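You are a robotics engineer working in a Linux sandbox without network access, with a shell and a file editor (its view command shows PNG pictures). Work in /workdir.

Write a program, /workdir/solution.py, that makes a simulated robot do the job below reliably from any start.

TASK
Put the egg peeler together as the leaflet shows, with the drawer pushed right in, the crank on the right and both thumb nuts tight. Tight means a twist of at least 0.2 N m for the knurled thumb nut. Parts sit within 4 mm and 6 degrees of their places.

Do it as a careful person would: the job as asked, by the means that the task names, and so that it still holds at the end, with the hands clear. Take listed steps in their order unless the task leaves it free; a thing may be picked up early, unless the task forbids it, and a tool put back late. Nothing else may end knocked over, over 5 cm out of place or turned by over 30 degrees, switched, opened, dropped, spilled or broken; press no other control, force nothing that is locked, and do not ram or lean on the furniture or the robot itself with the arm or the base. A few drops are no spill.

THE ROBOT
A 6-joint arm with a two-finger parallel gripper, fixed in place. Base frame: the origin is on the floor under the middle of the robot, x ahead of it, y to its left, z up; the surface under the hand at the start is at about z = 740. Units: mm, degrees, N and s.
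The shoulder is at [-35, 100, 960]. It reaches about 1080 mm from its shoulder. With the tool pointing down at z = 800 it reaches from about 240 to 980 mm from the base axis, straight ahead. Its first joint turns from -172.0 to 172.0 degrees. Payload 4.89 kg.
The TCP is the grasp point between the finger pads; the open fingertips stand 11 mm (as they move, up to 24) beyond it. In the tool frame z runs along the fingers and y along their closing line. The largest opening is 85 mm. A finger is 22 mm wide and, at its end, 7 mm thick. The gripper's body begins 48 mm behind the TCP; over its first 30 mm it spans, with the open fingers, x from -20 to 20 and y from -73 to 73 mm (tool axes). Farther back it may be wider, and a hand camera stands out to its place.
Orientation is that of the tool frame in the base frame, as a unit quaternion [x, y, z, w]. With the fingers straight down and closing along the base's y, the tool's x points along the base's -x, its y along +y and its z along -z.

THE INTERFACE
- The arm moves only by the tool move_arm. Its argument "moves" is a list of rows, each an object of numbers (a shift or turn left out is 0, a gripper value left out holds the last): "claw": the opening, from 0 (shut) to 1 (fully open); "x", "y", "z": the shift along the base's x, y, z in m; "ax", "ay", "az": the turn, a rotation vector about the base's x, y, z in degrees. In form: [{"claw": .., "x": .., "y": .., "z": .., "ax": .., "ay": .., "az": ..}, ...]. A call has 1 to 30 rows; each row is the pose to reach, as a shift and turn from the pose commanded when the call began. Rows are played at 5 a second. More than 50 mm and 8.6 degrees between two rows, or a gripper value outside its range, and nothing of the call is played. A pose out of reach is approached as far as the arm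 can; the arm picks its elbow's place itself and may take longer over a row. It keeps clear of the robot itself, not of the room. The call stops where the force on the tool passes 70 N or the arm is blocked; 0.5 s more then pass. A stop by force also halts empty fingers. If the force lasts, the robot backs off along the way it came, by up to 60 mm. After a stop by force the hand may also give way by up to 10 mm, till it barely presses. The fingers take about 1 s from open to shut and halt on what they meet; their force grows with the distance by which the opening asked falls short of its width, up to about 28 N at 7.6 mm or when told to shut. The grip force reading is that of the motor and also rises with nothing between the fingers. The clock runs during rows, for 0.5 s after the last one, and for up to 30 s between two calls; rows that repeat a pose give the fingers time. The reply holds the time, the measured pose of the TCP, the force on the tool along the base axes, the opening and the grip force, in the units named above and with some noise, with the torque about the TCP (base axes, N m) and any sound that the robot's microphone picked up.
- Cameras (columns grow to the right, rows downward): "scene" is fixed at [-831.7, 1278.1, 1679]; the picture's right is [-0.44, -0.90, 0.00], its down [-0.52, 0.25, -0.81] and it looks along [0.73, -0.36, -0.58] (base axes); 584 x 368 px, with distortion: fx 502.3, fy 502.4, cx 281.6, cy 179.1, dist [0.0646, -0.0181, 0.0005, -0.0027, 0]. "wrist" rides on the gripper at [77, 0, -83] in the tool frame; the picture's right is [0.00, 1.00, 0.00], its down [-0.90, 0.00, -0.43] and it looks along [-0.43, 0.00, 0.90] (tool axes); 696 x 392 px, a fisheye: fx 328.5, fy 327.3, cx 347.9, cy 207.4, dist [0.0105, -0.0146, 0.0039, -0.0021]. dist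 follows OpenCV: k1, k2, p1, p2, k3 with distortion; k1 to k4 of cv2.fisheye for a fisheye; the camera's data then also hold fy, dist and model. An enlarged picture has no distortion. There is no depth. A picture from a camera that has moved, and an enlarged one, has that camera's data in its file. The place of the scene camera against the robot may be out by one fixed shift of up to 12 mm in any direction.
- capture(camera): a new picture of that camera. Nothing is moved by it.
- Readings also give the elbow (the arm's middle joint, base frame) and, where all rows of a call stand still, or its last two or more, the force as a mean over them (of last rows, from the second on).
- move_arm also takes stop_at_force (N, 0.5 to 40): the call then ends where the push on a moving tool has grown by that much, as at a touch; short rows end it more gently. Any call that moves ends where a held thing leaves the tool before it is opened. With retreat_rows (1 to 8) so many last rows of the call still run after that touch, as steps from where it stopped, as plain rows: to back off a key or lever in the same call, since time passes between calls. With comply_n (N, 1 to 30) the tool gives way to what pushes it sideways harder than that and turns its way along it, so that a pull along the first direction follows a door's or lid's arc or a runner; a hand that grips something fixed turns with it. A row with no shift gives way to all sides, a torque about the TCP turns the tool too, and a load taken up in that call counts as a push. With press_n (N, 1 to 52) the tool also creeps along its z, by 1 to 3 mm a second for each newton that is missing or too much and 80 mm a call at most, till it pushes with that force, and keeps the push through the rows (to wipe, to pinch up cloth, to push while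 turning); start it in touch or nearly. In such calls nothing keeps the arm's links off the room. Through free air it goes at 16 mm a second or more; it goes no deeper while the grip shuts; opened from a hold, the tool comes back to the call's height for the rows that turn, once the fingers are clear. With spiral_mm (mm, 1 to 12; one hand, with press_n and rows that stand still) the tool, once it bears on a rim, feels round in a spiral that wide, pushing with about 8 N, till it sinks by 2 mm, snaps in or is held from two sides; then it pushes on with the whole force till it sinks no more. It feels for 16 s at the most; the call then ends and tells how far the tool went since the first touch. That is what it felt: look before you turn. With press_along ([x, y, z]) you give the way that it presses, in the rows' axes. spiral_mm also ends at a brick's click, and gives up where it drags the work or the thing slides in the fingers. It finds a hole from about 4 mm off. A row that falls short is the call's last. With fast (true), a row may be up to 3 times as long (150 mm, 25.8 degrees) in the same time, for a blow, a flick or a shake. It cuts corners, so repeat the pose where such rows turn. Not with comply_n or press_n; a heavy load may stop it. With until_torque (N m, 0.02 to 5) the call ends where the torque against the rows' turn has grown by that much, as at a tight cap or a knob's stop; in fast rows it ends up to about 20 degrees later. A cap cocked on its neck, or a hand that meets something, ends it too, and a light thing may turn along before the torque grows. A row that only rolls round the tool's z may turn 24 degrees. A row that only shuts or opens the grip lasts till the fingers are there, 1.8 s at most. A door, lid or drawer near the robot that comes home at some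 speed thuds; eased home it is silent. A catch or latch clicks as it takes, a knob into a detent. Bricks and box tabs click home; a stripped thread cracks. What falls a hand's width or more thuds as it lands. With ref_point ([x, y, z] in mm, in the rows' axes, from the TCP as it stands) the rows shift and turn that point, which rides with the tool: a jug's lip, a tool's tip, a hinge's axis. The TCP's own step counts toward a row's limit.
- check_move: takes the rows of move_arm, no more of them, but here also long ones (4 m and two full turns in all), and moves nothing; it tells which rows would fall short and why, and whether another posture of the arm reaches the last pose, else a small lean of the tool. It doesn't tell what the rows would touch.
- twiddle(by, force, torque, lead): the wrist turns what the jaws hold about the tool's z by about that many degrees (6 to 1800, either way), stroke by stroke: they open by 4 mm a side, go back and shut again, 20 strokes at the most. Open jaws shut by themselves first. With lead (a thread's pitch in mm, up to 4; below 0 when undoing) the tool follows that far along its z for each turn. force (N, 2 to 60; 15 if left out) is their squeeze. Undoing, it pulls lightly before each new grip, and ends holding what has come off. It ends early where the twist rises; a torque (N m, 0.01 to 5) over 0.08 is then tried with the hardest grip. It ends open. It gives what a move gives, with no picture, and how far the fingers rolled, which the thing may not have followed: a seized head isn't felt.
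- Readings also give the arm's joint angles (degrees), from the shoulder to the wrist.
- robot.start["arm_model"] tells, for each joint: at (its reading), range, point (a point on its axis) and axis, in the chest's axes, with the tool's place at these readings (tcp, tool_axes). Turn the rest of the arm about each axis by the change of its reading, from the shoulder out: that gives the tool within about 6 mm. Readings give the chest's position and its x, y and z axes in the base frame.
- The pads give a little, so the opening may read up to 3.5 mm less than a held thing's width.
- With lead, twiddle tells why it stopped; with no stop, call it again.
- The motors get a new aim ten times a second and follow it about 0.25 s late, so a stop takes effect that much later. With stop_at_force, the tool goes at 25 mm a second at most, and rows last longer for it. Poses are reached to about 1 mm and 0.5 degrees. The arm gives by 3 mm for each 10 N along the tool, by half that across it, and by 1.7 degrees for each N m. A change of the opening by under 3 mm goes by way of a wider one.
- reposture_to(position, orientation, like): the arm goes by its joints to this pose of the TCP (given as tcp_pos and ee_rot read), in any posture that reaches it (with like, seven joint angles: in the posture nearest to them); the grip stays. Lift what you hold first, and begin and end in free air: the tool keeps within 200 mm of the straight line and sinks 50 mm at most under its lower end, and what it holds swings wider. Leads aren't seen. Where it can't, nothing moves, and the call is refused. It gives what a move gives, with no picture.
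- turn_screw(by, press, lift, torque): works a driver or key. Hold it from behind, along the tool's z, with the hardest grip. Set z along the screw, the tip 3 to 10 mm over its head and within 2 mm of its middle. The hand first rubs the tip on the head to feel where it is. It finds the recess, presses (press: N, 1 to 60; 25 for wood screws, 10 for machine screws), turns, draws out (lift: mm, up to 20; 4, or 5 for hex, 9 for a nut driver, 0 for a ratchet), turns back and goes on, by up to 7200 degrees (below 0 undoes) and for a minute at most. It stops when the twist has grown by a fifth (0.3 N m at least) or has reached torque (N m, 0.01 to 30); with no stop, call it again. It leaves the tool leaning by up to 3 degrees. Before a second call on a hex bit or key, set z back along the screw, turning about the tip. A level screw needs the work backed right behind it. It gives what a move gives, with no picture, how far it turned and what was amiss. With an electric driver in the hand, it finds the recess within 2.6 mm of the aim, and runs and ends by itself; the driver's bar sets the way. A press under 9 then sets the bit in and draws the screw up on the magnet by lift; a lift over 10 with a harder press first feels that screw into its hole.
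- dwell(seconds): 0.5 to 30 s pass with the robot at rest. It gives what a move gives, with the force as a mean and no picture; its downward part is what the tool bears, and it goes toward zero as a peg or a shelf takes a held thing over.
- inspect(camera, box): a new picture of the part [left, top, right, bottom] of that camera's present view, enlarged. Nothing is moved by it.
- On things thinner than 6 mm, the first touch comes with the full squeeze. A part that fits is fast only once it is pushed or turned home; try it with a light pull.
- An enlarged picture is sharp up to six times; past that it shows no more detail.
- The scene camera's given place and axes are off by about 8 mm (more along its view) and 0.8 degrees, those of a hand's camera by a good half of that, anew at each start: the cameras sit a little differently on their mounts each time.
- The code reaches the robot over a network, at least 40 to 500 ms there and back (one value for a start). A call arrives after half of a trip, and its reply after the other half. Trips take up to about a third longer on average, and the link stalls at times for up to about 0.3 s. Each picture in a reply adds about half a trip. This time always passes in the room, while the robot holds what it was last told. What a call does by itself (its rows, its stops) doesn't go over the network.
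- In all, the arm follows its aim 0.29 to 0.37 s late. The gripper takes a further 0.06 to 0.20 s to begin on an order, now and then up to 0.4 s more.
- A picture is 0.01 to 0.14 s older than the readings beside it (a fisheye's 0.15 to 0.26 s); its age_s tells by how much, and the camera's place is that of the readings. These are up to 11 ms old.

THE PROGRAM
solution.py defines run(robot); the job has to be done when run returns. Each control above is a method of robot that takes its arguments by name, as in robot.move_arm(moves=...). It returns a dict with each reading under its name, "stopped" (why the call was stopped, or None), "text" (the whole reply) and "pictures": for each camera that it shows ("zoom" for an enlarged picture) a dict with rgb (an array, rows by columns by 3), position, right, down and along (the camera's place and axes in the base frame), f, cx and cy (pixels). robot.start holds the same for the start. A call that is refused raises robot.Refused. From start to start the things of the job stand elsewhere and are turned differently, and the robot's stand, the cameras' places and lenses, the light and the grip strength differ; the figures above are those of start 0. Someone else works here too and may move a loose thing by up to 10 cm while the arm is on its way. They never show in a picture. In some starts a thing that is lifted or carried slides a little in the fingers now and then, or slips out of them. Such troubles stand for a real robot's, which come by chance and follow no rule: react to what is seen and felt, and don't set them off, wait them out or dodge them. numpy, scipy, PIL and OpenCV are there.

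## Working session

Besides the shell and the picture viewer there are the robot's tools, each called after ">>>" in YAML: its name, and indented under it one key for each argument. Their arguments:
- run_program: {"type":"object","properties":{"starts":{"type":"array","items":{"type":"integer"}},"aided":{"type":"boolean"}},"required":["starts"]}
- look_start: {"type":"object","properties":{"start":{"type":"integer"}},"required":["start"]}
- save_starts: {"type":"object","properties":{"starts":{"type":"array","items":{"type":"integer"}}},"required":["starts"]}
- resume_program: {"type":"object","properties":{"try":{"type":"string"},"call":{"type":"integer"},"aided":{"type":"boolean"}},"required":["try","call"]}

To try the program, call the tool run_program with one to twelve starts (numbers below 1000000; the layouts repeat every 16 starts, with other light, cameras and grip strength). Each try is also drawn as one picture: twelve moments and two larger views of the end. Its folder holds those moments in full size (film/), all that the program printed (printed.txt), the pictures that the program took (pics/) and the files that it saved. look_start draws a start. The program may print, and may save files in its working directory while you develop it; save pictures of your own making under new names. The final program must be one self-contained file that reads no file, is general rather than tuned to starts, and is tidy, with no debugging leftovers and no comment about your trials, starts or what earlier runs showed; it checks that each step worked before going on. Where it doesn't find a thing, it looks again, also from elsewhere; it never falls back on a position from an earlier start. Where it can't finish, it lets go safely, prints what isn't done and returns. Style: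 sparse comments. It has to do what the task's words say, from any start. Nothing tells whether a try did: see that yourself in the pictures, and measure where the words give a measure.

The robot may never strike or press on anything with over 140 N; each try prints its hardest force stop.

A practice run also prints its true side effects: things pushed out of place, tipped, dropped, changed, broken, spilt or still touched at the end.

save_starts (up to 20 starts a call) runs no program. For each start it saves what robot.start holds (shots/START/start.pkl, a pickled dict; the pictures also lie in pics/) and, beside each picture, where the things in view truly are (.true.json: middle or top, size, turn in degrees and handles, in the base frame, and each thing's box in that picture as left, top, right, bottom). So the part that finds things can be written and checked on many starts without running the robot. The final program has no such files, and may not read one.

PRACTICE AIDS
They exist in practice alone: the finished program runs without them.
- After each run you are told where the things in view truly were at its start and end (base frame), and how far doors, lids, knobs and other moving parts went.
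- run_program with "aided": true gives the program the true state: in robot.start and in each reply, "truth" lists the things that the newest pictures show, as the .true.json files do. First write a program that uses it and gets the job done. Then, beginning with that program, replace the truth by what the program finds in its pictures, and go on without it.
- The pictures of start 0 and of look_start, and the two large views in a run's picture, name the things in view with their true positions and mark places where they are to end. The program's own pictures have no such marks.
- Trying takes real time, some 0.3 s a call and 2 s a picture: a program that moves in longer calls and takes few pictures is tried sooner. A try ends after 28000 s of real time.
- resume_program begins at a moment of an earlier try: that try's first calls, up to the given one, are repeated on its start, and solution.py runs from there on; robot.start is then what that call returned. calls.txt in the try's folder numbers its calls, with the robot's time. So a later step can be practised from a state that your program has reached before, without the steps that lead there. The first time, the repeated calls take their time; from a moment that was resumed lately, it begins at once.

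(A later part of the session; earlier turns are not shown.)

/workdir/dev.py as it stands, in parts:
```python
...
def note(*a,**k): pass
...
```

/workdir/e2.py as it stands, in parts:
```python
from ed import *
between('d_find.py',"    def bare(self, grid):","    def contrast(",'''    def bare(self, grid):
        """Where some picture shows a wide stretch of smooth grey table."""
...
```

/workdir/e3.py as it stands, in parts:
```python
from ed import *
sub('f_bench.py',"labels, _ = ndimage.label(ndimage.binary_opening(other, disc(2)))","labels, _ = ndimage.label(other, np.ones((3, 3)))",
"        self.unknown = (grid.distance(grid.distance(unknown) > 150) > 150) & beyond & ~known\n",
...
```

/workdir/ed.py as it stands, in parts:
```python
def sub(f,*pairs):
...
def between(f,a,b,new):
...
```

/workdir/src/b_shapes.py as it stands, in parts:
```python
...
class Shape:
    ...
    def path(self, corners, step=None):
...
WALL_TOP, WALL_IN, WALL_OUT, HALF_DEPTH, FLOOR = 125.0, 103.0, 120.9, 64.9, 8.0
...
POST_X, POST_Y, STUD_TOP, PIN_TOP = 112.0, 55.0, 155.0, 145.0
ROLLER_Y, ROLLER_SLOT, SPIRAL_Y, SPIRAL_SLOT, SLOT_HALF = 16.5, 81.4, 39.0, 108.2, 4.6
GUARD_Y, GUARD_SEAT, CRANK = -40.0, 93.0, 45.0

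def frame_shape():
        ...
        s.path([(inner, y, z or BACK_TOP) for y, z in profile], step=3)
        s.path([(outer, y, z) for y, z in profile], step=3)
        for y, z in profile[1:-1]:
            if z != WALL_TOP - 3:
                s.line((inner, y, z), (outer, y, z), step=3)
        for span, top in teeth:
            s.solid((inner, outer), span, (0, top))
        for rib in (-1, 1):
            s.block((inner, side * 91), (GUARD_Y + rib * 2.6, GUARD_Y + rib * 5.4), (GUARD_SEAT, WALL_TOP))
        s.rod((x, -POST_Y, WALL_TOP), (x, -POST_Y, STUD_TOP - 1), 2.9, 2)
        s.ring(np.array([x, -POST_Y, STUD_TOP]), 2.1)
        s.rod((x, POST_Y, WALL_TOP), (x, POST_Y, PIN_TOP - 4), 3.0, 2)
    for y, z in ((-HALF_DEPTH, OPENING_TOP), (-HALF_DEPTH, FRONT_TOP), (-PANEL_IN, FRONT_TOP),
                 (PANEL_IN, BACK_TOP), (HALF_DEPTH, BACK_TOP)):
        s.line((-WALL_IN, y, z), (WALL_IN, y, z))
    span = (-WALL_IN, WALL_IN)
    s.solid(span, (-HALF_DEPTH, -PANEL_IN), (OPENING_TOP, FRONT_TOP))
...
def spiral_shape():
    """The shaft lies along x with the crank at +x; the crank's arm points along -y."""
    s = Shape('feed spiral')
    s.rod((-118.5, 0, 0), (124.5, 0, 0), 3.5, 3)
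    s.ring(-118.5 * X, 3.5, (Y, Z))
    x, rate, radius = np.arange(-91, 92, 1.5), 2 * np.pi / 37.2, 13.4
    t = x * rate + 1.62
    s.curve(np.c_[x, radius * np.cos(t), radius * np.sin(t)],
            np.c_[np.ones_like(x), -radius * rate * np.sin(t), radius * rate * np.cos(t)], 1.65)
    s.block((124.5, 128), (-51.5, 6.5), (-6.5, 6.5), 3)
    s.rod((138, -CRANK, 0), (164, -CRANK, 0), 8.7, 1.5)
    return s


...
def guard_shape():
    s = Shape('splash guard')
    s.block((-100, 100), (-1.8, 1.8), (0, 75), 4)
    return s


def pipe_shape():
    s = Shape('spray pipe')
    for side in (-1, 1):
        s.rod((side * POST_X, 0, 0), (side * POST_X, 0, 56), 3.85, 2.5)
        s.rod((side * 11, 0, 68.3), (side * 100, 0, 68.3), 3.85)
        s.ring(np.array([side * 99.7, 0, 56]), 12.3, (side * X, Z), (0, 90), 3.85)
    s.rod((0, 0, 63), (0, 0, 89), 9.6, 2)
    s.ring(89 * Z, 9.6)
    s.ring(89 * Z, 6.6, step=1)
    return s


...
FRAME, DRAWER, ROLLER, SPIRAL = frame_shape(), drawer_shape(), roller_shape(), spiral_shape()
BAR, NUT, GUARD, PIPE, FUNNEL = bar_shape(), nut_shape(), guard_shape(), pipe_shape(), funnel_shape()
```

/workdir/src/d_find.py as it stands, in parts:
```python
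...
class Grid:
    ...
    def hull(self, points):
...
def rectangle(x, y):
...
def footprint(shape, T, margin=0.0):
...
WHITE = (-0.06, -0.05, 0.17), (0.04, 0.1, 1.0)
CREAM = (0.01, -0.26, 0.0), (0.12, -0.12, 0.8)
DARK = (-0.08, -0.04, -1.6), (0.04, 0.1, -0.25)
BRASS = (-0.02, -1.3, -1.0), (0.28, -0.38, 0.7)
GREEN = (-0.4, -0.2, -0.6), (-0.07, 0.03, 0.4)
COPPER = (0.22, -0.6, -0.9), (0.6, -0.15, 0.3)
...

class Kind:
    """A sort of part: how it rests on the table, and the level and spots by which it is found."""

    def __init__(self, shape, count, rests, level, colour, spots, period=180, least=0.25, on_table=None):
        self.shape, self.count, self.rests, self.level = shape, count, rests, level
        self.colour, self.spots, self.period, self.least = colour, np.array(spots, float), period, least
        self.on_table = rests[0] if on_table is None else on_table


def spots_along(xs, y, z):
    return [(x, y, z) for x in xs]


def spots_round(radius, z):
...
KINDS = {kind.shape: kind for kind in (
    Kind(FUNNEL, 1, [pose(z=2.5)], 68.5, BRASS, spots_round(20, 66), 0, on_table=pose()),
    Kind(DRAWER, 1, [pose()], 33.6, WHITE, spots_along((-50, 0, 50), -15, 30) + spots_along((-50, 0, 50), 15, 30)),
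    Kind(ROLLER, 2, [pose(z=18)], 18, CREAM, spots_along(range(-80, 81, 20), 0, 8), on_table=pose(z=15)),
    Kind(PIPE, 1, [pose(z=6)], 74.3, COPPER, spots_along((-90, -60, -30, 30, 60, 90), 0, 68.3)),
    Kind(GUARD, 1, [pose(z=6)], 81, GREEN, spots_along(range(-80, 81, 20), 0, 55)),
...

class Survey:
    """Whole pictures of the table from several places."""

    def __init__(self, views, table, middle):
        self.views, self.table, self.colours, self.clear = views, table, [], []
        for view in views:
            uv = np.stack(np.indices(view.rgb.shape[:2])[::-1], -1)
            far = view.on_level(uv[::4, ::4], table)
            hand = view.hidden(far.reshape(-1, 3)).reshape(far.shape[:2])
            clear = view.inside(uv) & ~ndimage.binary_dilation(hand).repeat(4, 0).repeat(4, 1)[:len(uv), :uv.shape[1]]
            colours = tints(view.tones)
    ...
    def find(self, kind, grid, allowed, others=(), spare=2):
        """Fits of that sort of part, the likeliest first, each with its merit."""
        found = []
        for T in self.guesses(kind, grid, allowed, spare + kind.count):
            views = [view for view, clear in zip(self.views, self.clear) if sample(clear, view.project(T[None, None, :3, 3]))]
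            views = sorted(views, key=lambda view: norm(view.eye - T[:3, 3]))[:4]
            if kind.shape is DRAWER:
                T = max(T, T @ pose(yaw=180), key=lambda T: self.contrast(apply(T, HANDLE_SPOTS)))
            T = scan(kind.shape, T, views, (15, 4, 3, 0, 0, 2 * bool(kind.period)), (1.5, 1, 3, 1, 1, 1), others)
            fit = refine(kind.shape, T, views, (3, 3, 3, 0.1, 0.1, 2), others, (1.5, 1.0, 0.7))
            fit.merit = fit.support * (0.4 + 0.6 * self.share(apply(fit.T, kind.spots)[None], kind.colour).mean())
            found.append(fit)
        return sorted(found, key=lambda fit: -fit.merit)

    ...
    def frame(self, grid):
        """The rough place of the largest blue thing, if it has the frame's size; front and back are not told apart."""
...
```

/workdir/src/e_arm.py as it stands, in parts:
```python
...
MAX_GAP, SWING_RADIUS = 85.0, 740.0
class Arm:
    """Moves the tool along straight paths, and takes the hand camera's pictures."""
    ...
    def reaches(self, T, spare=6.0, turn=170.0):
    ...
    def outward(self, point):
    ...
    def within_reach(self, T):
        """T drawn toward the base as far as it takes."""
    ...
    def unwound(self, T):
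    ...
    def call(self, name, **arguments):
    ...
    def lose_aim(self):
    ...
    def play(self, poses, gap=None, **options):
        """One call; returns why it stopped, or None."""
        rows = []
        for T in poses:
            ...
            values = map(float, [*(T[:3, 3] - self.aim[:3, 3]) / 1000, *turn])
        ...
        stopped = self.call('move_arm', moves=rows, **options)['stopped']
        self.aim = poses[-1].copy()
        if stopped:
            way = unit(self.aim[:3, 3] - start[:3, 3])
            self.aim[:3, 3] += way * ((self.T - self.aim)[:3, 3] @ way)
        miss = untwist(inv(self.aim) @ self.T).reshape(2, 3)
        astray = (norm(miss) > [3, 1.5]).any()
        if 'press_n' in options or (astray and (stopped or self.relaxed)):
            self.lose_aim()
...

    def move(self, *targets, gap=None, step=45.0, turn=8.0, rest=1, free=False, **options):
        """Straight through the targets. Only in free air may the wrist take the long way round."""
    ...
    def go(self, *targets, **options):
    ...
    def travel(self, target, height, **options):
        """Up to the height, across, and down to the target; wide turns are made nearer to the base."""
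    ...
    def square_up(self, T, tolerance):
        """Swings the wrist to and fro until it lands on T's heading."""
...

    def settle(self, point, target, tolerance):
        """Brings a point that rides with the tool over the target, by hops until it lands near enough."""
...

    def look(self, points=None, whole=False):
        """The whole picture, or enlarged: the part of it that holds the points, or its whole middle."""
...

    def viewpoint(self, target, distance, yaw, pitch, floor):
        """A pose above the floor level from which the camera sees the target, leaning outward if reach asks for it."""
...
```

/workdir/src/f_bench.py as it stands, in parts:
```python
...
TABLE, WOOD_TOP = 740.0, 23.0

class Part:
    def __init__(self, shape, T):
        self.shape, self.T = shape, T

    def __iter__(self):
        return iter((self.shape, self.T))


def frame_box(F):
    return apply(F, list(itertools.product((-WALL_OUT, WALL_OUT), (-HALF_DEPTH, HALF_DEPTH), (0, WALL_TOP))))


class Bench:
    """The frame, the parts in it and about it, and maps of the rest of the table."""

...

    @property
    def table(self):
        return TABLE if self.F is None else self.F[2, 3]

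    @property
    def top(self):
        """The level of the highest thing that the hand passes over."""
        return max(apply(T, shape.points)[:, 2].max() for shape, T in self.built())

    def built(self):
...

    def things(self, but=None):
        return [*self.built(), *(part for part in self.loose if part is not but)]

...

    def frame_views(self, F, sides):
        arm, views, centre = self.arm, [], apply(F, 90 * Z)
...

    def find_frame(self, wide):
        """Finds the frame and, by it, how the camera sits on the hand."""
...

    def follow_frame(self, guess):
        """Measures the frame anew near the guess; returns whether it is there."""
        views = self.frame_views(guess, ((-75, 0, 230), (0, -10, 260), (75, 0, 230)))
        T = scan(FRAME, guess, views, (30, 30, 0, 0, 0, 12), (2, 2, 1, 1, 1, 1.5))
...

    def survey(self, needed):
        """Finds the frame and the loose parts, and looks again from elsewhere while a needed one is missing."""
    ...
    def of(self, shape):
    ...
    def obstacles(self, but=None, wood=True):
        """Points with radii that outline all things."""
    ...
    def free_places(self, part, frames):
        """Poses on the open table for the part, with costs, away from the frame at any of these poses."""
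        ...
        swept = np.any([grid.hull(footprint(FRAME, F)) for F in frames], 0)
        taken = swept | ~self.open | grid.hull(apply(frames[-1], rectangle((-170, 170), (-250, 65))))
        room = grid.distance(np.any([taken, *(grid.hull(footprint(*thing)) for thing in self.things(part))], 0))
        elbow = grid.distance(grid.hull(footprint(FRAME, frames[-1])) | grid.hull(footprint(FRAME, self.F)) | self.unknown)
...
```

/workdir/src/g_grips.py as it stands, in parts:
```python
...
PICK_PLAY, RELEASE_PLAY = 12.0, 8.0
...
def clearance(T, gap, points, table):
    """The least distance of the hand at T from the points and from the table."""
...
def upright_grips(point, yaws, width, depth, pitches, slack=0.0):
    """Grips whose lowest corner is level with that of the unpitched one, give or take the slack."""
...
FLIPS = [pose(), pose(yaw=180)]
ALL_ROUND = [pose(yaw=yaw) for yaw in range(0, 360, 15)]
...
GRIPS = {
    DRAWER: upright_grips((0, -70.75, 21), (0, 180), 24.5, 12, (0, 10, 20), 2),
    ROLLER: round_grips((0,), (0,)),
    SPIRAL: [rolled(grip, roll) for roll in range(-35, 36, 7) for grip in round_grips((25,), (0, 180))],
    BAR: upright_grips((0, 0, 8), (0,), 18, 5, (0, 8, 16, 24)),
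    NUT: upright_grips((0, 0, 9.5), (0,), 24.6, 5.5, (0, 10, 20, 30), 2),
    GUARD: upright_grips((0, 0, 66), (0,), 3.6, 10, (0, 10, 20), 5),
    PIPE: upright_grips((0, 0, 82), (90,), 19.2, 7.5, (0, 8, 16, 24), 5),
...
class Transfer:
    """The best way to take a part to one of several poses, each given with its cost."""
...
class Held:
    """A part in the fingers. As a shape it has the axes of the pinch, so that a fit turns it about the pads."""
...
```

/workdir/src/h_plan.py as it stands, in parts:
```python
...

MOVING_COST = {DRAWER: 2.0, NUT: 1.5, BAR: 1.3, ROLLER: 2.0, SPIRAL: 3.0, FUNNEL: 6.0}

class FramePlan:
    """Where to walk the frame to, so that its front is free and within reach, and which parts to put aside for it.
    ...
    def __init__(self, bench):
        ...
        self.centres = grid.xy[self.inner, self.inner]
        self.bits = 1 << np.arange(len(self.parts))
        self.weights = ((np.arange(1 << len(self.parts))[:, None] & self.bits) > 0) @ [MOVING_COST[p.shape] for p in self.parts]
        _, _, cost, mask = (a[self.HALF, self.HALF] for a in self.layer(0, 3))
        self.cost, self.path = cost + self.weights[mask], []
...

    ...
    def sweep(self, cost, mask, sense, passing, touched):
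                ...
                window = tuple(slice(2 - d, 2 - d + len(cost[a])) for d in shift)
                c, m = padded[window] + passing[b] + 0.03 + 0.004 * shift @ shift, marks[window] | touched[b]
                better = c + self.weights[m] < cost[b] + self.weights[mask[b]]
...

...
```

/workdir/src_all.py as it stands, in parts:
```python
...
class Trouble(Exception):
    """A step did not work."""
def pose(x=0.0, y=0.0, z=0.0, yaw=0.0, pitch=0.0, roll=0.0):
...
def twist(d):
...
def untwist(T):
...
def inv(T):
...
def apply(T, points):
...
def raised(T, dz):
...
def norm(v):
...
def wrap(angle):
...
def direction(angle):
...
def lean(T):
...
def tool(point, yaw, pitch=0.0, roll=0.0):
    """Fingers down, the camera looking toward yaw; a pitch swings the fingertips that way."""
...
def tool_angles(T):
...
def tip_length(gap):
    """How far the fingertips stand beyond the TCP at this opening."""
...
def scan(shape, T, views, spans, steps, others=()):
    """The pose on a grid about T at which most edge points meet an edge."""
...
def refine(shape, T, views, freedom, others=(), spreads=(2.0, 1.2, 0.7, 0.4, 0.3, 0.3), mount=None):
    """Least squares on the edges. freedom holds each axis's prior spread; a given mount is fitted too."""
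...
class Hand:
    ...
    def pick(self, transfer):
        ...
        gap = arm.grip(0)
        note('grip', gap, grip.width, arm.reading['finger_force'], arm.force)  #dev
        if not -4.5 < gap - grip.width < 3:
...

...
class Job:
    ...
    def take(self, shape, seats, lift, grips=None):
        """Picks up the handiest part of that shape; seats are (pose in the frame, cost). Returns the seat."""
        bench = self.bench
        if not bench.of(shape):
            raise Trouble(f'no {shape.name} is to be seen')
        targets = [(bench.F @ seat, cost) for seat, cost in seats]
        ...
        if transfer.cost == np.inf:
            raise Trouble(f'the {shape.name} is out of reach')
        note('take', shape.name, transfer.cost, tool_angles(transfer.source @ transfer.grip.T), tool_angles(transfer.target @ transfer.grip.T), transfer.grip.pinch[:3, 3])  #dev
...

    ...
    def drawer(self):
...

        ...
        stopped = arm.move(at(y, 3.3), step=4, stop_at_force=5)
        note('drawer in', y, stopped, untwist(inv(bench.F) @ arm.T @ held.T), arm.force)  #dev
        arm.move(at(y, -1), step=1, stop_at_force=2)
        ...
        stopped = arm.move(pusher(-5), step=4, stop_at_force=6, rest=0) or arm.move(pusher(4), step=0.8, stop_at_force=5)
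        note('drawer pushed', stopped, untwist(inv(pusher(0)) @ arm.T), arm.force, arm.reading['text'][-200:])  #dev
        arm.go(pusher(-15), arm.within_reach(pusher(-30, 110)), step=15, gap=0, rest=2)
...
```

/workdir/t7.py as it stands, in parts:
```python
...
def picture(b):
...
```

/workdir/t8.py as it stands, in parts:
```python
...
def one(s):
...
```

```bash
cd /workdir; cat > e4.py <<'EOF'
from ed import *
sub('b_shapes.py',"GUARD_Y, GUARD_SEAT, CRANK = -40.0, 93.0, 45.0","GUARD_Y, GUARD_SEAT, CRANK = -40.0, 96.4, 45.0",
"(GUARD_SEAT, WALL_TOP))","(GUARD_SEAT - 3.4, WALL_TOP))")
between('d_find.py',"class Kind:","def spots_along",'''class Kind:
    """A sort of part: the heights and rolls at which it rests, and the level and spots by which it is found."""

    def __init__(self, shape, count, heights, level, colour, spots, period=180, least=0.25, rolls=(0,)):
        self.shape, self.count, self.heights, self.level = shape, count, heights, level
        self.colour, self.spots, self.period, self.least = colour, np.array(spots, float), period, least
        self.rests = [pose(z=np.mean(heights), roll=roll) for roll in rolls]
        self.on_table = pose(z=heights[0], roll=rolls[0])


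''')
between('d_find.py',"    Kind(FUNNEL, 1,","\n\nclass Survey",'''    Kind(FUNNEL, 1, (0, 5), 68.5, BRASS, spots_round(20, 66), 0),
    Kind(DRAWER, 1, (0,), 33.6, WHITE, spots_along((-50, 0, 50), -15, 30) + spots_along((-50, 0, 50), 15, 30)),
    Kind(ROLLER, 2, (15, 21.3), 18, CREAM, spots_along(range(-80, 81, 20), 0, 8)),
    Kind(PIPE, 1, (6,), 74.3, COPPER, spots_along((-90, -60, -30, 30, 60, 90), 0, 68.3)),
    Kind(GUARD, 1, (6,), 81, GREEN, spots_along(range(-80, 81, 20), 0, 55)),
    Kind(BAR, 2, (0,), 16, DARK, spots_along((-40, -27, -14, 14, 27, 40), 0, 14), least=0.4),
    Kind(SPIRAL, 1, (15.5,), 15, DARK, spots_along((144, 151, 158), -CRANK, 0), 360, rolls=(8, 172)),
    Kind(NUT, 2, (0,), 14.7, BRASS, spots_round(8, 14), 0, 0.45))}
''')
sub('d_find.py',"""            fit = refine(kind.shape, T, views, (3, 3, 3, 0.1, 0.1, 2), others, (1.5, 1.0, 0.7))
""","""            T = refine(kind.shape, T, views, (3, 3, 3, 0.1, 0.1, 2), others, (1.5, 1.0)).T
            T[2, 3] = min(np.add(kind.heights, self.table), key=lambda z: abs(T[2, 3] + 1 - z))
            fit = refine(kind.shape, T, views, (3, 3, 0, 0.1, 0.1, 2), others, (1.0, 0.7))
""")
sub('e_arm.py',"""        self.aim = poses[-1].copy()
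        if stopped:
""","""        self.aim = poses[-1].copy()
        if stopped and 'left the tool' in stopped:
            self.lose_aim()
            raise Trouble('it slipped out of the fingers')
        if stopped:
""","if 'press_n' in options or (astray and (stopped or self.relaxed)):","if astray and (stopped or self.relaxed):",
"""    @property
    def relaxed(self):
        return norm(self.force) < 5 and norm(np.array(self.reading['ft_torque'])) < 0.4
""","""    @property
    def torque(self):
        return np.array(self.reading['ft_torque'])

    @property
    def relaxed(self):
        return norm(self.force) < 5 and norm(self.torque) < 0.4
""")
between('e_arm.py',"    def settle(","    def look(","")
between('f_bench.py',"class Part:","def frame_box",'''class Part:
    def __init__(self, shape, T):
        self.shape, self.T, self.stubborn = shape, T, 0.0

    def __iter__(self):
        return iter((self.shape, self.T))


''')
between('f_bench.py',"    def frame_views(","    def find_frame(",'''    def frame_views(self, F, sides, hang=None):
        """Pictures of the frame. A held part hangs so far under the tool; without one the fingers are opened."""
        arm, views, centre = self.arm, [], apply(F, 90 * Z)
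        floor = max(TABLE + 230, self.top + 36 + (hang or 24) if self.calibrated else 0)
        for turn, pitch, distance in sides:
            T = arm.viewpoint(centre, distance, arm.outward(centre) + turn, pitch, floor)
            if T is not None:
                arm.travel(T, floor + 20, gap=None if hang else MAX_GAP, rest=2)
                views.append(arm.look(footprint(FRAME, F, 15 * self.calibrated)))
        return views

''')
sub('f_bench.py',"def follow_frame(self, guess):","def follow_frame(self, guess, hang=None):",
"(0, -10, 260), (75, 0, 230)))","(0, -10, 260), (75, 0, 230)), hang)",
"""        taken = swept | ~self.open | grid.hull(apply(frames[-1], rectangle((-170, 170), (-250, 65))))
""","""        taken = swept | ~self.open | (norm(grid.xy - self.arm.shoulder[:2]) > 960)
        if part.shape is not DRAWER:
            taken |= grid.hull(apply(frames[-1], rectangle((-170, 170), (-250 if DRAWER in self.missing else -80, 65))))
""")
sub('h_plan.py',"[MOVING_COST[p.shape] for p in self.parts]","costs",
"        self.bits = 1 << np.arange(len(self.parts))\n","        self.bits = 1 << np.arange(len(self.parts))\n        costs = [MOVING_COST[part.shape] + part.stubborn for part in self.parts]\n",
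"passing[b] + 0.03 + 0.004","passing[b] + 0.09 + 0.004","DRAWER: 2.0, NUT","DRAWER: 2.5, NUT")
sub('g_grips.py',"GUARD: upright_grips((0, 0, 66), (0,), 3.6, 10, (0, 10, 20), 5),","GUARD: upright_grips((0, 0, 61), (0,), 3.6, 14, (0, 10, 20), 5),")
EOF
python e4.py; cat > src/i_hand.py <<'EOF'


# ---------------------------------------------------------------- picking, carrying and seating

PLAY_IN_HAND = {SPIRAL: (2, 2, 2, 4, 2, 3), PIPE: (0.5, 0.2, 0.7, 0.4, 1, 2), DRAWER: (2, 0.3, 1.5, 1, 2, 0.3),
                FUNNEL: (0.7, 0.2, 1, 0.3, 1, 0), NUT: (0.7, 0.1, 0.3, 0, 1, 0), ROLLER: (2, 0.1, 2, 0, 3, 0.1)}


def deviation(shape, T, P):
    """How far the shape at T is from P, at its worst point; turns about its own axis do not count."""
    axis = {ROLLER: [1, 0, 0], SPIRAL: [1, 0, 0], NUT: [0, 0, 1], FUNNEL: [0, 0, 1]}.get(shape, [1, 1, 1])
    return norm(apply(T, shape.points * axis) - apply(P, shape.points * axis)).max()


class Hand:
    def __init__(self, bench):
        self.bench, self.arm, self.held = bench, bench.arm, None

    def pinches(self, width):
        return max(width - 4.5, 1.5) < self.arm.gap < width + 3.5

    @property
    def hang(self):
        """How far the fingers or what they hold reach under the tool."""
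        if not self.held:
            return 24.0
        return max(24.0, -footprint(self.held.part.shape, pose(z=-self.arm.T[2, 3]) @ self.arm.T @ self.held.T)[:, 2].min())

    def cruise(self):
        """The tool's level at which what it holds passes over everything."""
        return self.bench.top + 22 + self.hang

    def spot(self, part):
        """Measures the part in a close picture."""
        (shape, T), others = part, self.bench.things(part)
        view, turns = self.arm.look(footprint(shape, T, 15)), bool(KINDS[shape].period)
        guess = scan(shape, T, [view], (8, 8, 0, 0, 0, 4 * turns), (1, 1, 1, 1, 1, 0.5), others)
        fit = refine(shape, guess, [view], (3, 3, 0, 3 * (shape is SPIRAL), 0, 2 * turns), others)
        note('spot', shape.name, fit, untwist(inv(T) @ fit.T), view=view, draw=[(shape, fit.T)])  #dev
        if fit.support < (0.35 if shape is SPIRAL else 0.55):
            raise Trouble(f'the {shape.name} is not where it was')
        part.T = fit.T

    def pick(self, transfer):
        arm, part, grip = self.arm, transfer.part, transfer.grip
        symmetry = inv(part.T) @ transfer.source
        hover = arm.within_reach(transfer.source @ grip.T @ pose(z=-100))
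        arm.travel(hover, self.cruise(), gap=grip.width + PICK_PLAY, rest=2)
        self.spot(part)
        part.T = part.T @ symmetry
        goal = part.T @ grip.T
        arm.go(goal @ pose(z=-65), rest=0)
        stopped = arm.move(goal, step=5, stop_at_force=5)
        note('descend', stopped, untwist(inv(goal) @ arm.T), arm.force)  #dev
        if stopped:
            if (inv(goal) @ arm.T)[2, 3] < -3:
                raise Trouble(f'the fingers met something above the {part.shape.name}')
            arm.go(arm.aim @ pose(z=-1.5))
        arm.grip(0)
        note('grip', arm.gap, grip.width, arm.reading['finger_force'], arm.force)  #dev
        if not self.pinches(grip.width):
            raise Trouble(f'the fingers missed the {part.shape.name}')
        self.held = Held(part, grip)
        self.held.pinch = twist(untwist(inv(arm.T) @ goal) * [1, 0, 1, 0, 1, 0]) @ self.held.pinch
        self.bench.loose.remove(part)
        top = raised(arm.aim, 30)
        if arm.move(top, step=5, stop_at_force=14, rest=3) and arm.move(top, step=2, stop_at_force=14, rest=3):
            raise Trouble(f'the {part.shape.name} does not come up')
        note('lifted', arm.gap, arm.force, arm.torque)  #dev

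    def let_go(self):
        arm, width = self.arm, self.held.grip.width
        self.held = None
        arm.grip(width + RELEASE_PLAY)
        arm.go(arm.within_reach(arm.aim @ pose(z=-70)), step=20)

    def measure_held(self, view):
        """Updates how the part lies in the fingers, where it may have slid."""
        held = self.held
        shape = held.part.shape
        if not self.pinches(held.grip.width):
            raise Trouble(f'the {shape.name} is not in the fingers')
        play = PLAY_IN_HAND.get(shape, (1, 0.1, 0.4, 0.2, 1, 0.1))
        start = view.hand @ held.pinch
        fit = refine(held, start, [view], play)
        slid = scan(held, start, [view], (10, 0, 12, 0, 14, 0), (1, 1, 1, 1, 1, 1))
        other = refine(held, slid, [view], np.maximum(play, [2, 0, 3, 0, 2, 0]))
        note('held', shape.name, fit, untwist(inv(start) @ fit.T), other, untwist(inv(start) @ other.T), view=view, draw=[(held, fit.T)])  #dev
        if other.support * other.count > (fit.support + 0.1) * max(fit.count, other.count):
            fit = other
        if fit.support > 0.3:
            held.pinch = inv(view.hand) @ fit.T

    def present(self, seat, height):
        """Carries the part over its seat and measures both it and the frame."""
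        arm, bench, held = self.arm, self.bench, self.held
        for _ in range(3):
            hover = bench.F @ pose(-0.4 * seat[0, 3], 0, height) @ seat @ inv(held.T)
            arm.travel(arm.within_reach(hover), self.cruise(), rest=2)
            view = arm.look(whole=held.part.shape is not DRAWER)
            self.measure_held(view)
            others = [*bench.built()[1:], (held.part.shape, view.hand @ held.T)]
            fit = refine(FRAME, bench.F, [view], (2, 2, 0, 0, 0, 0.5), others)
            note('frame', fit, untwist(inv(bench.F) @ fit.T), view=view, draw=[(FRAME, fit.T)], others=others)  #dev
            shift = norm(untwist(inv(bench.F) @ fit.T)[[0, 1, 5]] * [1, 1, 2])
            if fit.count < 60 or fit.support > 0.5 and shift < 1.2:
                return
            if not bench.follow_frame(bench.F, self.hang):
                break
        raise Trouble('the frame is not where it was')

    def lower(self, P, entry, tip=(0, 0, 0), tolerance=0.15):
        """Lowers the part to P, circling lightly where it bears; its tip meets its guides entry mm above P.

        Returns whether it went in.
        """
        arm, held = self.arm, self.held
        target, point = apply(P, tip), apply(held.T, tip)
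        clear = max(entry, self.bench.top - target[2]) + 14
        arm.square_up(raised(P @ inv(held.T), clear), tolerance)
        seated, weight, moment = arm.aim.copy(), arm.force, arm.torque
        seated[:3, 3] = target - arm.T[:3, :3] @ point

        def offset():
            return apply(arm.T, point) - target

        def sink(level, step, force):
            stopped = arm.move(pose(*centre, level) @ seated, step=step, stop_at_force=force, rest=3)
            note('sunk', bool(stopped), offset(), untwist(inv(P) @ arm.T @ held.T)[3:], arm.force - weight, (arm.torque - moment) @ arm.T[:3, :3])  #dev
            return stopped or (arm.force - weight)[2] > 2 or abs((arm.torque - moment) @ arm.T[:3, 1]) > 0.09

        centre, radii = np.zeros(2), [1.3, 2.0, 2.7, 1.6, 2.3, 3.0]
        arm.go(raised(seated, clear), rest=0)
        blocked, deep = sink(entry + 4, 5, 4), 0
        while offset()[2] > 1.5 and deep < 3:
            inside = offset()[2] < entry - 5
            if blocked:
                if not radii:
                    break
                radius, level, deep = radii.pop(0), offset()[2] - 1.2, deep + inside
                circle = [pose(*radius * direction(a)[:2], level) @ seated for a in np.linspace(0, 360, int(5.5 * radius) + 1)]
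                caught = arm.move(*circle, pose(z=level) @ seated, stop_at_force=7, rest=0)
                centre = offset()[:2] if caught else np.zeros(2)
                note('circled', radius, bool(caught), offset())  #dev
            depth = 3 if blocked and not inside else 14 if inside else 7
            blocked = sink(max(offset()[2] - depth, -1.5), 2.5 if inside else 1, 6 if inside else 3)
        if offset()[2] < max(entry - 5, 1.5):
            return True
        arm.move(raised(arm.aim, clear - offset()[2]), step=5, stop_at_force=14)
        return False

    def set_down(self, P):
        """Puts the held part on the table or back on its rest."""
        arm, part = self.arm, self.held.part
        arm.travel(arm.within_reach(raised(P @ inv(self.held.T), self.bench.top - P[2, 3] + 30)), self.cruise(), rest=2)
        self.measure_held(arm.look(whole=True))
        if not self.lower(P, 16 if part.shape in (PIPE, GUARD, FUNNEL) else 10, tolerance=1.0):
            raise Trouble(f'the {part.shape.name} cannot be set down')
        part.T = P
        self.bench.loose.append(part)
        self.let_go()

    def confirm(self, shape, seat):
        """Checks in pictures from two sides that the part sits in the frame, and books it there."""
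        arm, bench = self.arm, self.bench
        P, others = bench.F @ seat, bench.built()
        arm.go(arm.within_reach(raised(arm.aim, 40)), rest=2)
        views = [arm.look(footprint(shape, P, 12))]
        centre = apply(P, shape.points.mean(0))
        yaws = [tool_angles(arm.aim)[0] + turn for turn in ((70, -70) if shape is not DRAWER else (40, -40))]
        T = arm.viewpoint(centre, 230, min(yaws, key=lambda yaw: abs(wrap(yaw - arm.outward(centre)))), 10, self.cruise() + 45)
        if T is not None:
            arm.travel(T, T[2, 3], gap=MAX_GAP, rest=2)
            views.append(arm.look(footprint(shape, P, 12)))
        guesses = [P @ pose(roll=roll) for roll in range(-30, 31, 6)] if shape is SPIRAL else [P]
        guess = max(guesses, key=lambda T: refine(shape, T, views, (1, 0.5, 0.5, 2, 0, 0), others, (1.0,)).support)
        fit = refine(shape, guess, views, (3, 3, 3, 2, 2, 2), others, (3, 2, 1.2, 0.7, 0.4, 0.3))
        note('confirm', shape.name, fit, untwist(inv(P) @ fit.T), deviation(shape, fit.T, P), view=views[0], draw=[(shape, fit.T)], others=others)  #dev
        note('  second', view=views[-1], draw=[(shape, fit.T)], others=others)  #dev
        return fit.support > (0.3 if shape is SPIRAL else 0.5) and deviation(shape, fit.T, P) < 4
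EOF
cat > src/j_job.py <<'EOF'


# ---------------------------------------------------------------- the leaflet's steps

BAR_TOP, NUT_LOOSE, FUNNEL_SEAT = WALL_TOP + 16, STUD_TOP - 8.8, WALL_TOP + 73.5
DRAWER_HOME, TIGHT = pose(0, 0.2, FLOOR), 0.3


class Job:
    def __init__(self, robot):
        self.arm = Arm(robot)
        self.bench = Bench(self.arm)
        self.hand = Hand(self.bench)

    def put_aside(self, part, frames):
        """Moves a part to a free place; returns whether there is one."""
        transfer = Transfer(self.bench, part, self.bench.free_places(part, frames), 40)
        note('aside', part.shape.name, transfer.cost)  #dev
        if transfer.cost > 12:
            return False
        self.hand.pick(transfer)
        self.hand.set_down(transfer.target)
        return True

    def turn_frame(self, path):
        """Turns the frame along the start of the path, with the open fingers astride a panel like a spanner."""
        arm, bench, sense = self.arm, self.bench, path[0][0]
        frames = [bench.F] + [F for _, F in itertools.takewhile(lambda step: step[0] == sense, path[:10])]
        points, options = bench.obstacles(FRAME), []
        for side, yaw in itertools.product((-1, 1), (90, -90)):
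            slack, tight = (tool((0, side * 63, 90), yaw - sense * angle) for angle in (30, 14))
            first, room, count = arm.unwound(frames[0] @ slack)[3], 25.0, 0
            for F in frames:
                poses = F @ slack, F @ tight, raised(F @ slack, 60)
                room = min(room, clearance(F @ slack, MAX_GAP, points, bench.table))
                if room < 2 or not all(arm.reaches(T) and abs(arm.unwound(T)[3] - first) < 150 for T in poses):
                    break
                count += 1
                options.append((count + 0.1 * room + 0.5 * (side * yaw > 0), count, slack, tight))
        options = [option for option in options if option[1] > 1]
        if not options:
            raise Trouble('the frame cannot be turned')
        _, count, slack, tight = max(options, key=lambda option: option[0])
        note('turn', sense, count - 1, len(path), tool_angles(slack), slack[:3, 3])  #dev
        arm.travel(raised(bench.F @ slack, 60), self.hand.cruise(), gap=MAX_GAP)
        if arm.move(bench.F @ slack, step=5, stop_at_force=6):
            raise Trouble('the fingers met the frame')
        arm.go(*(F @ tight for F in frames[:count]), step=8, turn=2.5)
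        end = frames[count - 1]
        arm.go(end @ slack, turn=4)
        arm.go(raised(end @ slack, 60), step=15)
        if not bench.follow_frame(end):
            raise Trouble('the frame is not where it was turned to')

    def make_room(self):
        for _ in range(16):
            plan = FramePlan(self.bench)
            note('plan', plan.cost, [int(s) for s, _ in plan.path], [p.shape.name for p in plan.aside])  #dev
            if plan.aside and not plan.aside[0].stubborn:
                if not self.put_aside(plan.aside[0], [self.bench.F, *(F for _, F in plan.path)]):
                    plan.aside[0].stubborn = 30.0
            elif plan.path:
                self.turn_frame(plan.path)
            else:
                return

    def take(self, shape, seats, lift, grips=None):
        """Picks up the handiest part of that shape; seats are (pose in the frame, cost). Returns the seat."""
        bench = self.bench
        if not bench.of(shape):
            raise Trouble(f'no {shape.name} is to be seen')
        targets = [(bench.F @ seat, cost) for seat, cost in seats]
        transfer = min((Transfer(bench, part, targets, lift, grips) for part in bench.of(shape)), key=lambda t: t.cost)
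        if transfer.cost > 12 and shape in MOVING_COST and self.put_aside(transfer.part, [bench.F]):
            transfer = Transfer(bench, transfer.part, targets, lift, grips)
        if transfer.cost == np.inf:
            raise Trouble(f'the {shape.name} is out of reach')
        note('take', shape.name, transfer.cost, tool_angles(transfer.source @ transfer.grip.T), tool_angles(transfer.target @ transfer.grip.T))  #dev
        self.hand.pick(transfer)
        return inv(bench.F) @ transfer.target

    def insert(self, seat, entry, tip=(0, 0, 0), tolerance=0.15):
        for _ in range(3):
            self.hand.present(seat, entry + 70)
            if self.hand.lower(self.bench.F @ seat, entry, tip, tolerance):
                return
        raise Trouble(f'the {self.hand.held.part.shape.name} does not go in')

    def book(self, shape, seat):
        if not self.hand.confirm(shape, seat):
            raise Trouble(f'the {shape.name} does not sit in its place')
        self.bench.fitted.append((shape, seat))
        self.bench.missing.remove(shape)

    def put(self, seat, entry, tip=(0, 0, 0), tolerance=0.15, home=None):
        shape = self.hand.held.part.shape
        self.insert(seat, entry, tip, tolerance)
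        self.hand.let_go()
        self.book(shape, seat if home is None else home)

    def drawer(self):
        self.make_room()
        arm, bench, hand = self.arm, self.bench, self.hand
        seat = self.take(DRAWER, [(pose(0, -130, FLOOR + 3), 0)], 60)

        def at(y, z):
            return bench.F @ pose(0, y, FLOOR + z) @ inv(hand.held.T)
        points, gap = bench.obstacles(), hand.held.grip.width + RELEASE_PLAY
        for height in (3.3, 4.5, 2.2):
            hand.present(seat, 110)
            y = next((y for y in range(-40, -90, -2) if clearance(at(y, 0), gap, points, 0) > 4), -62)
            arm.go(arm.within_reach(at(-134, 110)), at(-134, 60), rest=0)
            stopped = arm.move(at(-134, height), step=5, stop_at_force=5) or arm.move(at(y, height), step=4, stop_at_force=5)
            note('drawer in', y, bool(stopped), untwist(inv(bench.F) @ arm.T @ hand.held.T), arm.force)  #dev
            if (inv(bench.F) @ arm.T @ hand.held.T)[1, 3] > y - 12:
                break
            arm.go(raised(at(-134, 0), arm.aim[2, 3] - at(0, 0)[2, 3]), step=10)
        else:
            raise Trouble('the shell drawer does not go in')
        arm.move(raised(arm.aim, -height - 1), step=1, stop_at_force=2)
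        hand.held = None
        arm.grip(gap)
        arm.move(raised(arm.aim, 30), step=10, stop_at_force=6)
        arm.go(bench.F @ pose(0, -25) @ inv(bench.F) @ raised(arm.aim, 20))
        self.push_drawer(y - 12)

    def push_drawer(self, y):
        arm = self.arm

        def pusher(y, z=0):
            return self.bench.F @ tool((0, y - 92, 8 + z), 90, 10) @ pose(z=-tip_length(0))
        arm.travel(pusher(y - 12, 60), self.hand.cruise(), gap=0)
        if arm.move(pusher(y - 12), step=5, stop_at_force=5):
            raise Trouble('the fingers met something before the drawer')
        for force in (5, 7, 9):
            if (inv(pusher(0)) @ arm.T)[0, 3] > 6:
                arm.move(pusher(-5), step=4, stop_at_force=force + 1, rest=0)
            arm.move(pusher(4), step=0.8, stop_at_force=force)
            note('drawer pushed', untwist(inv(pusher(0)) @ arm.T), arm.force)  #dev
            if (inv(pusher(0)) @ arm.T)[0, 3] < 1.5:
                break
        arm.go(self.bench.F @ pose(0, -15) @ inv(self.bench.F) @ arm.aim, step=15)
        arm.go(arm.within_reach(self.bench.F @ pose(0, -15, 70) @ inv(self.bench.F) @ arm.aim), step=15)
        self.book(DRAWER, DRAWER_HOME)

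    def roller(self, y):
        home = pose(0, y, ROLLER_SLOT + 3.8)
        seats = [(raised(home, dz) @ flip, 0.05 * dz) for dz in (0, 14, 17, 20, 23) for flip in FLIPS]
        seat = self.take(ROLLER, seats, 70)
        self.put(seat, WALL_TOP + 3.8 - seat[2, 3], home=home)

    def spiral(self):
        seats = [(pose(0, SPIRAL_Y, SPIRAL_SLOT + 3.5, roll=roll), 0) for roll in range(-30, 211, 10)]
        self.put(self.take(SPIRAL, seats, 50), WALL_TOP - SPIRAL_SLOT, home=pose(0, SPIRAL_Y, SPIRAL_SLOT + 3.5, roll=90))

    def bar(self, x):
        seat = self.take(BAR, [(pose(x, 0, WALL_TOP, yaw), 0) for yaw in (90, -90)], 50)
        self.put(seat, STUD_TOP - WALL_TOP, apply(inv(seat), (x, -POST_Y, WALL_TOP)), 0.2)

    def nut(self, x):
        arm, bench, grip = self.arm, self.bench, GRIPS[NUT][0]
        seat = self.take(NUT, [(pose(x, -POST_Y, NUT_LOOSE) @ turn, 0) for turn in ALL_ROUND], 30, [grip])
        self.insert(seat, STUD_TOP - NUT_LOOSE, tolerance=1.0)
        self.hand.held = None
        arm.grip(grip.width + RELEASE_PLAY)
        level = NUT_LOOSE
        for _ in range(6):
            arm.go(bench.F @ pose(z=level - NUT_LOOSE) @ seat @ grip.T, gap=grip.width + RELEASE_PLAY, free=True)
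            reply = arm.call('twiddle', by=1800, torque=TIGHT, lead=1.0, force=20)
            arm.lose_aim()
            note('twiddle', untwist(inv(bench.F @ seat) @ arm.T @ inv(grip.T))[:3], lean(arm.T), reply['text'].split('chest axes')[1][50:])  #dev
            if reply['stopped']:
                break
            level = max(BAR_TOP, level - reply['fingers rolled'] / 400)
        arm.grip(grip.width + 2 * RELEASE_PLAY)
        arm.go(arm.within_reach(raised(arm.aim, 50)), step=20)
        if 'torque asked for' not in (reply['stopped'] or ''):
            raise Trouble(f'the thumb nut is not tight: {reply["stopped"]}')
        self.book(NUT, pose(x, -POST_Y, BAR_TOP))

    def guard(self):
        seat = self.take(GUARD, [(pose(0, GUARD_Y, GUARD_SEAT) @ flip, 0) for flip in FLIPS], 80)
        self.put(seat, WALL_TOP - GUARD_SEAT)

    def pipe(self):
        seat = self.take(PIPE, [(pose(z=WALL_TOP) @ flip, 0) for flip in FLIPS], 50)
        self.put(seat, BAR_TOP - WALL_TOP, tolerance=0.12)

    def funnel(self):
        seat = self.take(FUNNEL, [(pose(z=FUNNEL_SEAT) @ turn, 0) for turn in ALL_ROUND], 35)
        self.put(seat, WALL_TOP + 89 - FUNNEL_SEAT, tolerance=1.0)

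    def withdraw(self):
        """Puts back what is held and takes the empty hand up."""
        arm, hand = self.arm, self.hand
        arm.lose_aim()
        if hand.held and hand.pinches(hand.held.grip.width):
            hand.set_down(hand.held.part.T)
        elif hand.held is None and arm.reading['finger_force'] > 5 and arm.gap > 1.5:
            arm.grip(arm.gap + RELEASE_PLAY)
        hand.held = None
        arm.move(arm.within_reach(arm.aim @ pose(z=-70)), step=15, stop_at_force=15)

    def steps(self):
        return [('drawer', DRAWER, self.drawer, ()),
                ('front roller', ROLLER, self.roller, (-ROLLER_Y,)), ('back roller', ROLLER, self.roller, (ROLLER_Y,)),
                ('feed spiral', SPIRAL, self.spiral, ()),
                ('left bar', BAR, self.bar, (-POST_X,)), ('right bar', BAR, self.bar, (POST_X,)),
                ('left nut', NUT, self.nut, (-POST_X,)), ('right nut', NUT, self.nut, (POST_X,)),
                ('splash guard', GUARD, self.guard, ()), ('spray pipe', PIPE, self.pipe, ()),
                ('funnel', FUNNEL, self.funnel, ())]

    def persist(self, name, shape, step, arguments):
        for attempt in range(4):
            try:
                if attempt:
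                    self.withdraw()
                if attempt or not self.bench.calibrated:
                    self.bench.survey({shape} if self.bench.calibrated else set(self.bench.missing))
                note('STEP', name)  #dev
                step(*arguments)
                return True
            except Trouble as trouble:
                note('TROUBLE', trouble)  #dev
                print(f'{name}: {trouble}')
                if 'is to be seen' in str(trouble):  #dev
                    break  #dev
        return False


def run(robot):
    job = Job(robot)
    steps = job.steps()
    while steps and job.persist(*steps[0]):
        steps.pop(0)
    try:
        job.withdraw()
    except Trouble as trouble:
        print(trouble)
    print('Not done: ' + ', '.join(step[0] for step in steps) if steps else 'The egg peeler is put together.')
EOF
python - <<'EOF'
from ed import *
sub('f_bench.py',"        return [*self.built(), *(part for part in self.loose if part is not but)]","        return [*self.built()[but is FRAME:], *(part for part in self.loose if part is not but)]")
EOF
sh mk.sh; python t8.py
```

```text
32 0 cost 2.7 [(np.int64(1), 15)] 1.6s
33 1 cost 2.3 [(np.int64(-1), 11)] 1.7s
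34 2 cost 1.6 [(np.int64(1), 6)] 1.6s
35 3 cost 5.1 [(np.int64(-1), 3), (np.int64(1), 3)] 1.7s | rubber roller 20 1.5
36 4 cost 2.2 [(np.int64(-1), 13)] 1.7s
37 5 cost 2.5 [(np.int64(1), 3)] 1.7s
40 8 cost 2.3 [(np.int64(-1), 12)] 1.7s
42 10 cost 10.8 [(np.int64(-1), 4), (np.int64(1), 22)] 1.6s | shell drawer 0 None | thumb nut 4 0.6 | thumb nut 4 2.7
43 11 cost 2.1 [(np.int64(-1), 6)] 1.7s
45 13 cost 0.1 [] 0.0s
46 14 cost 0.3 [] 0.0s
47 15 cost 1.8 [(np.int64(-1), 8)] 1.6s
```

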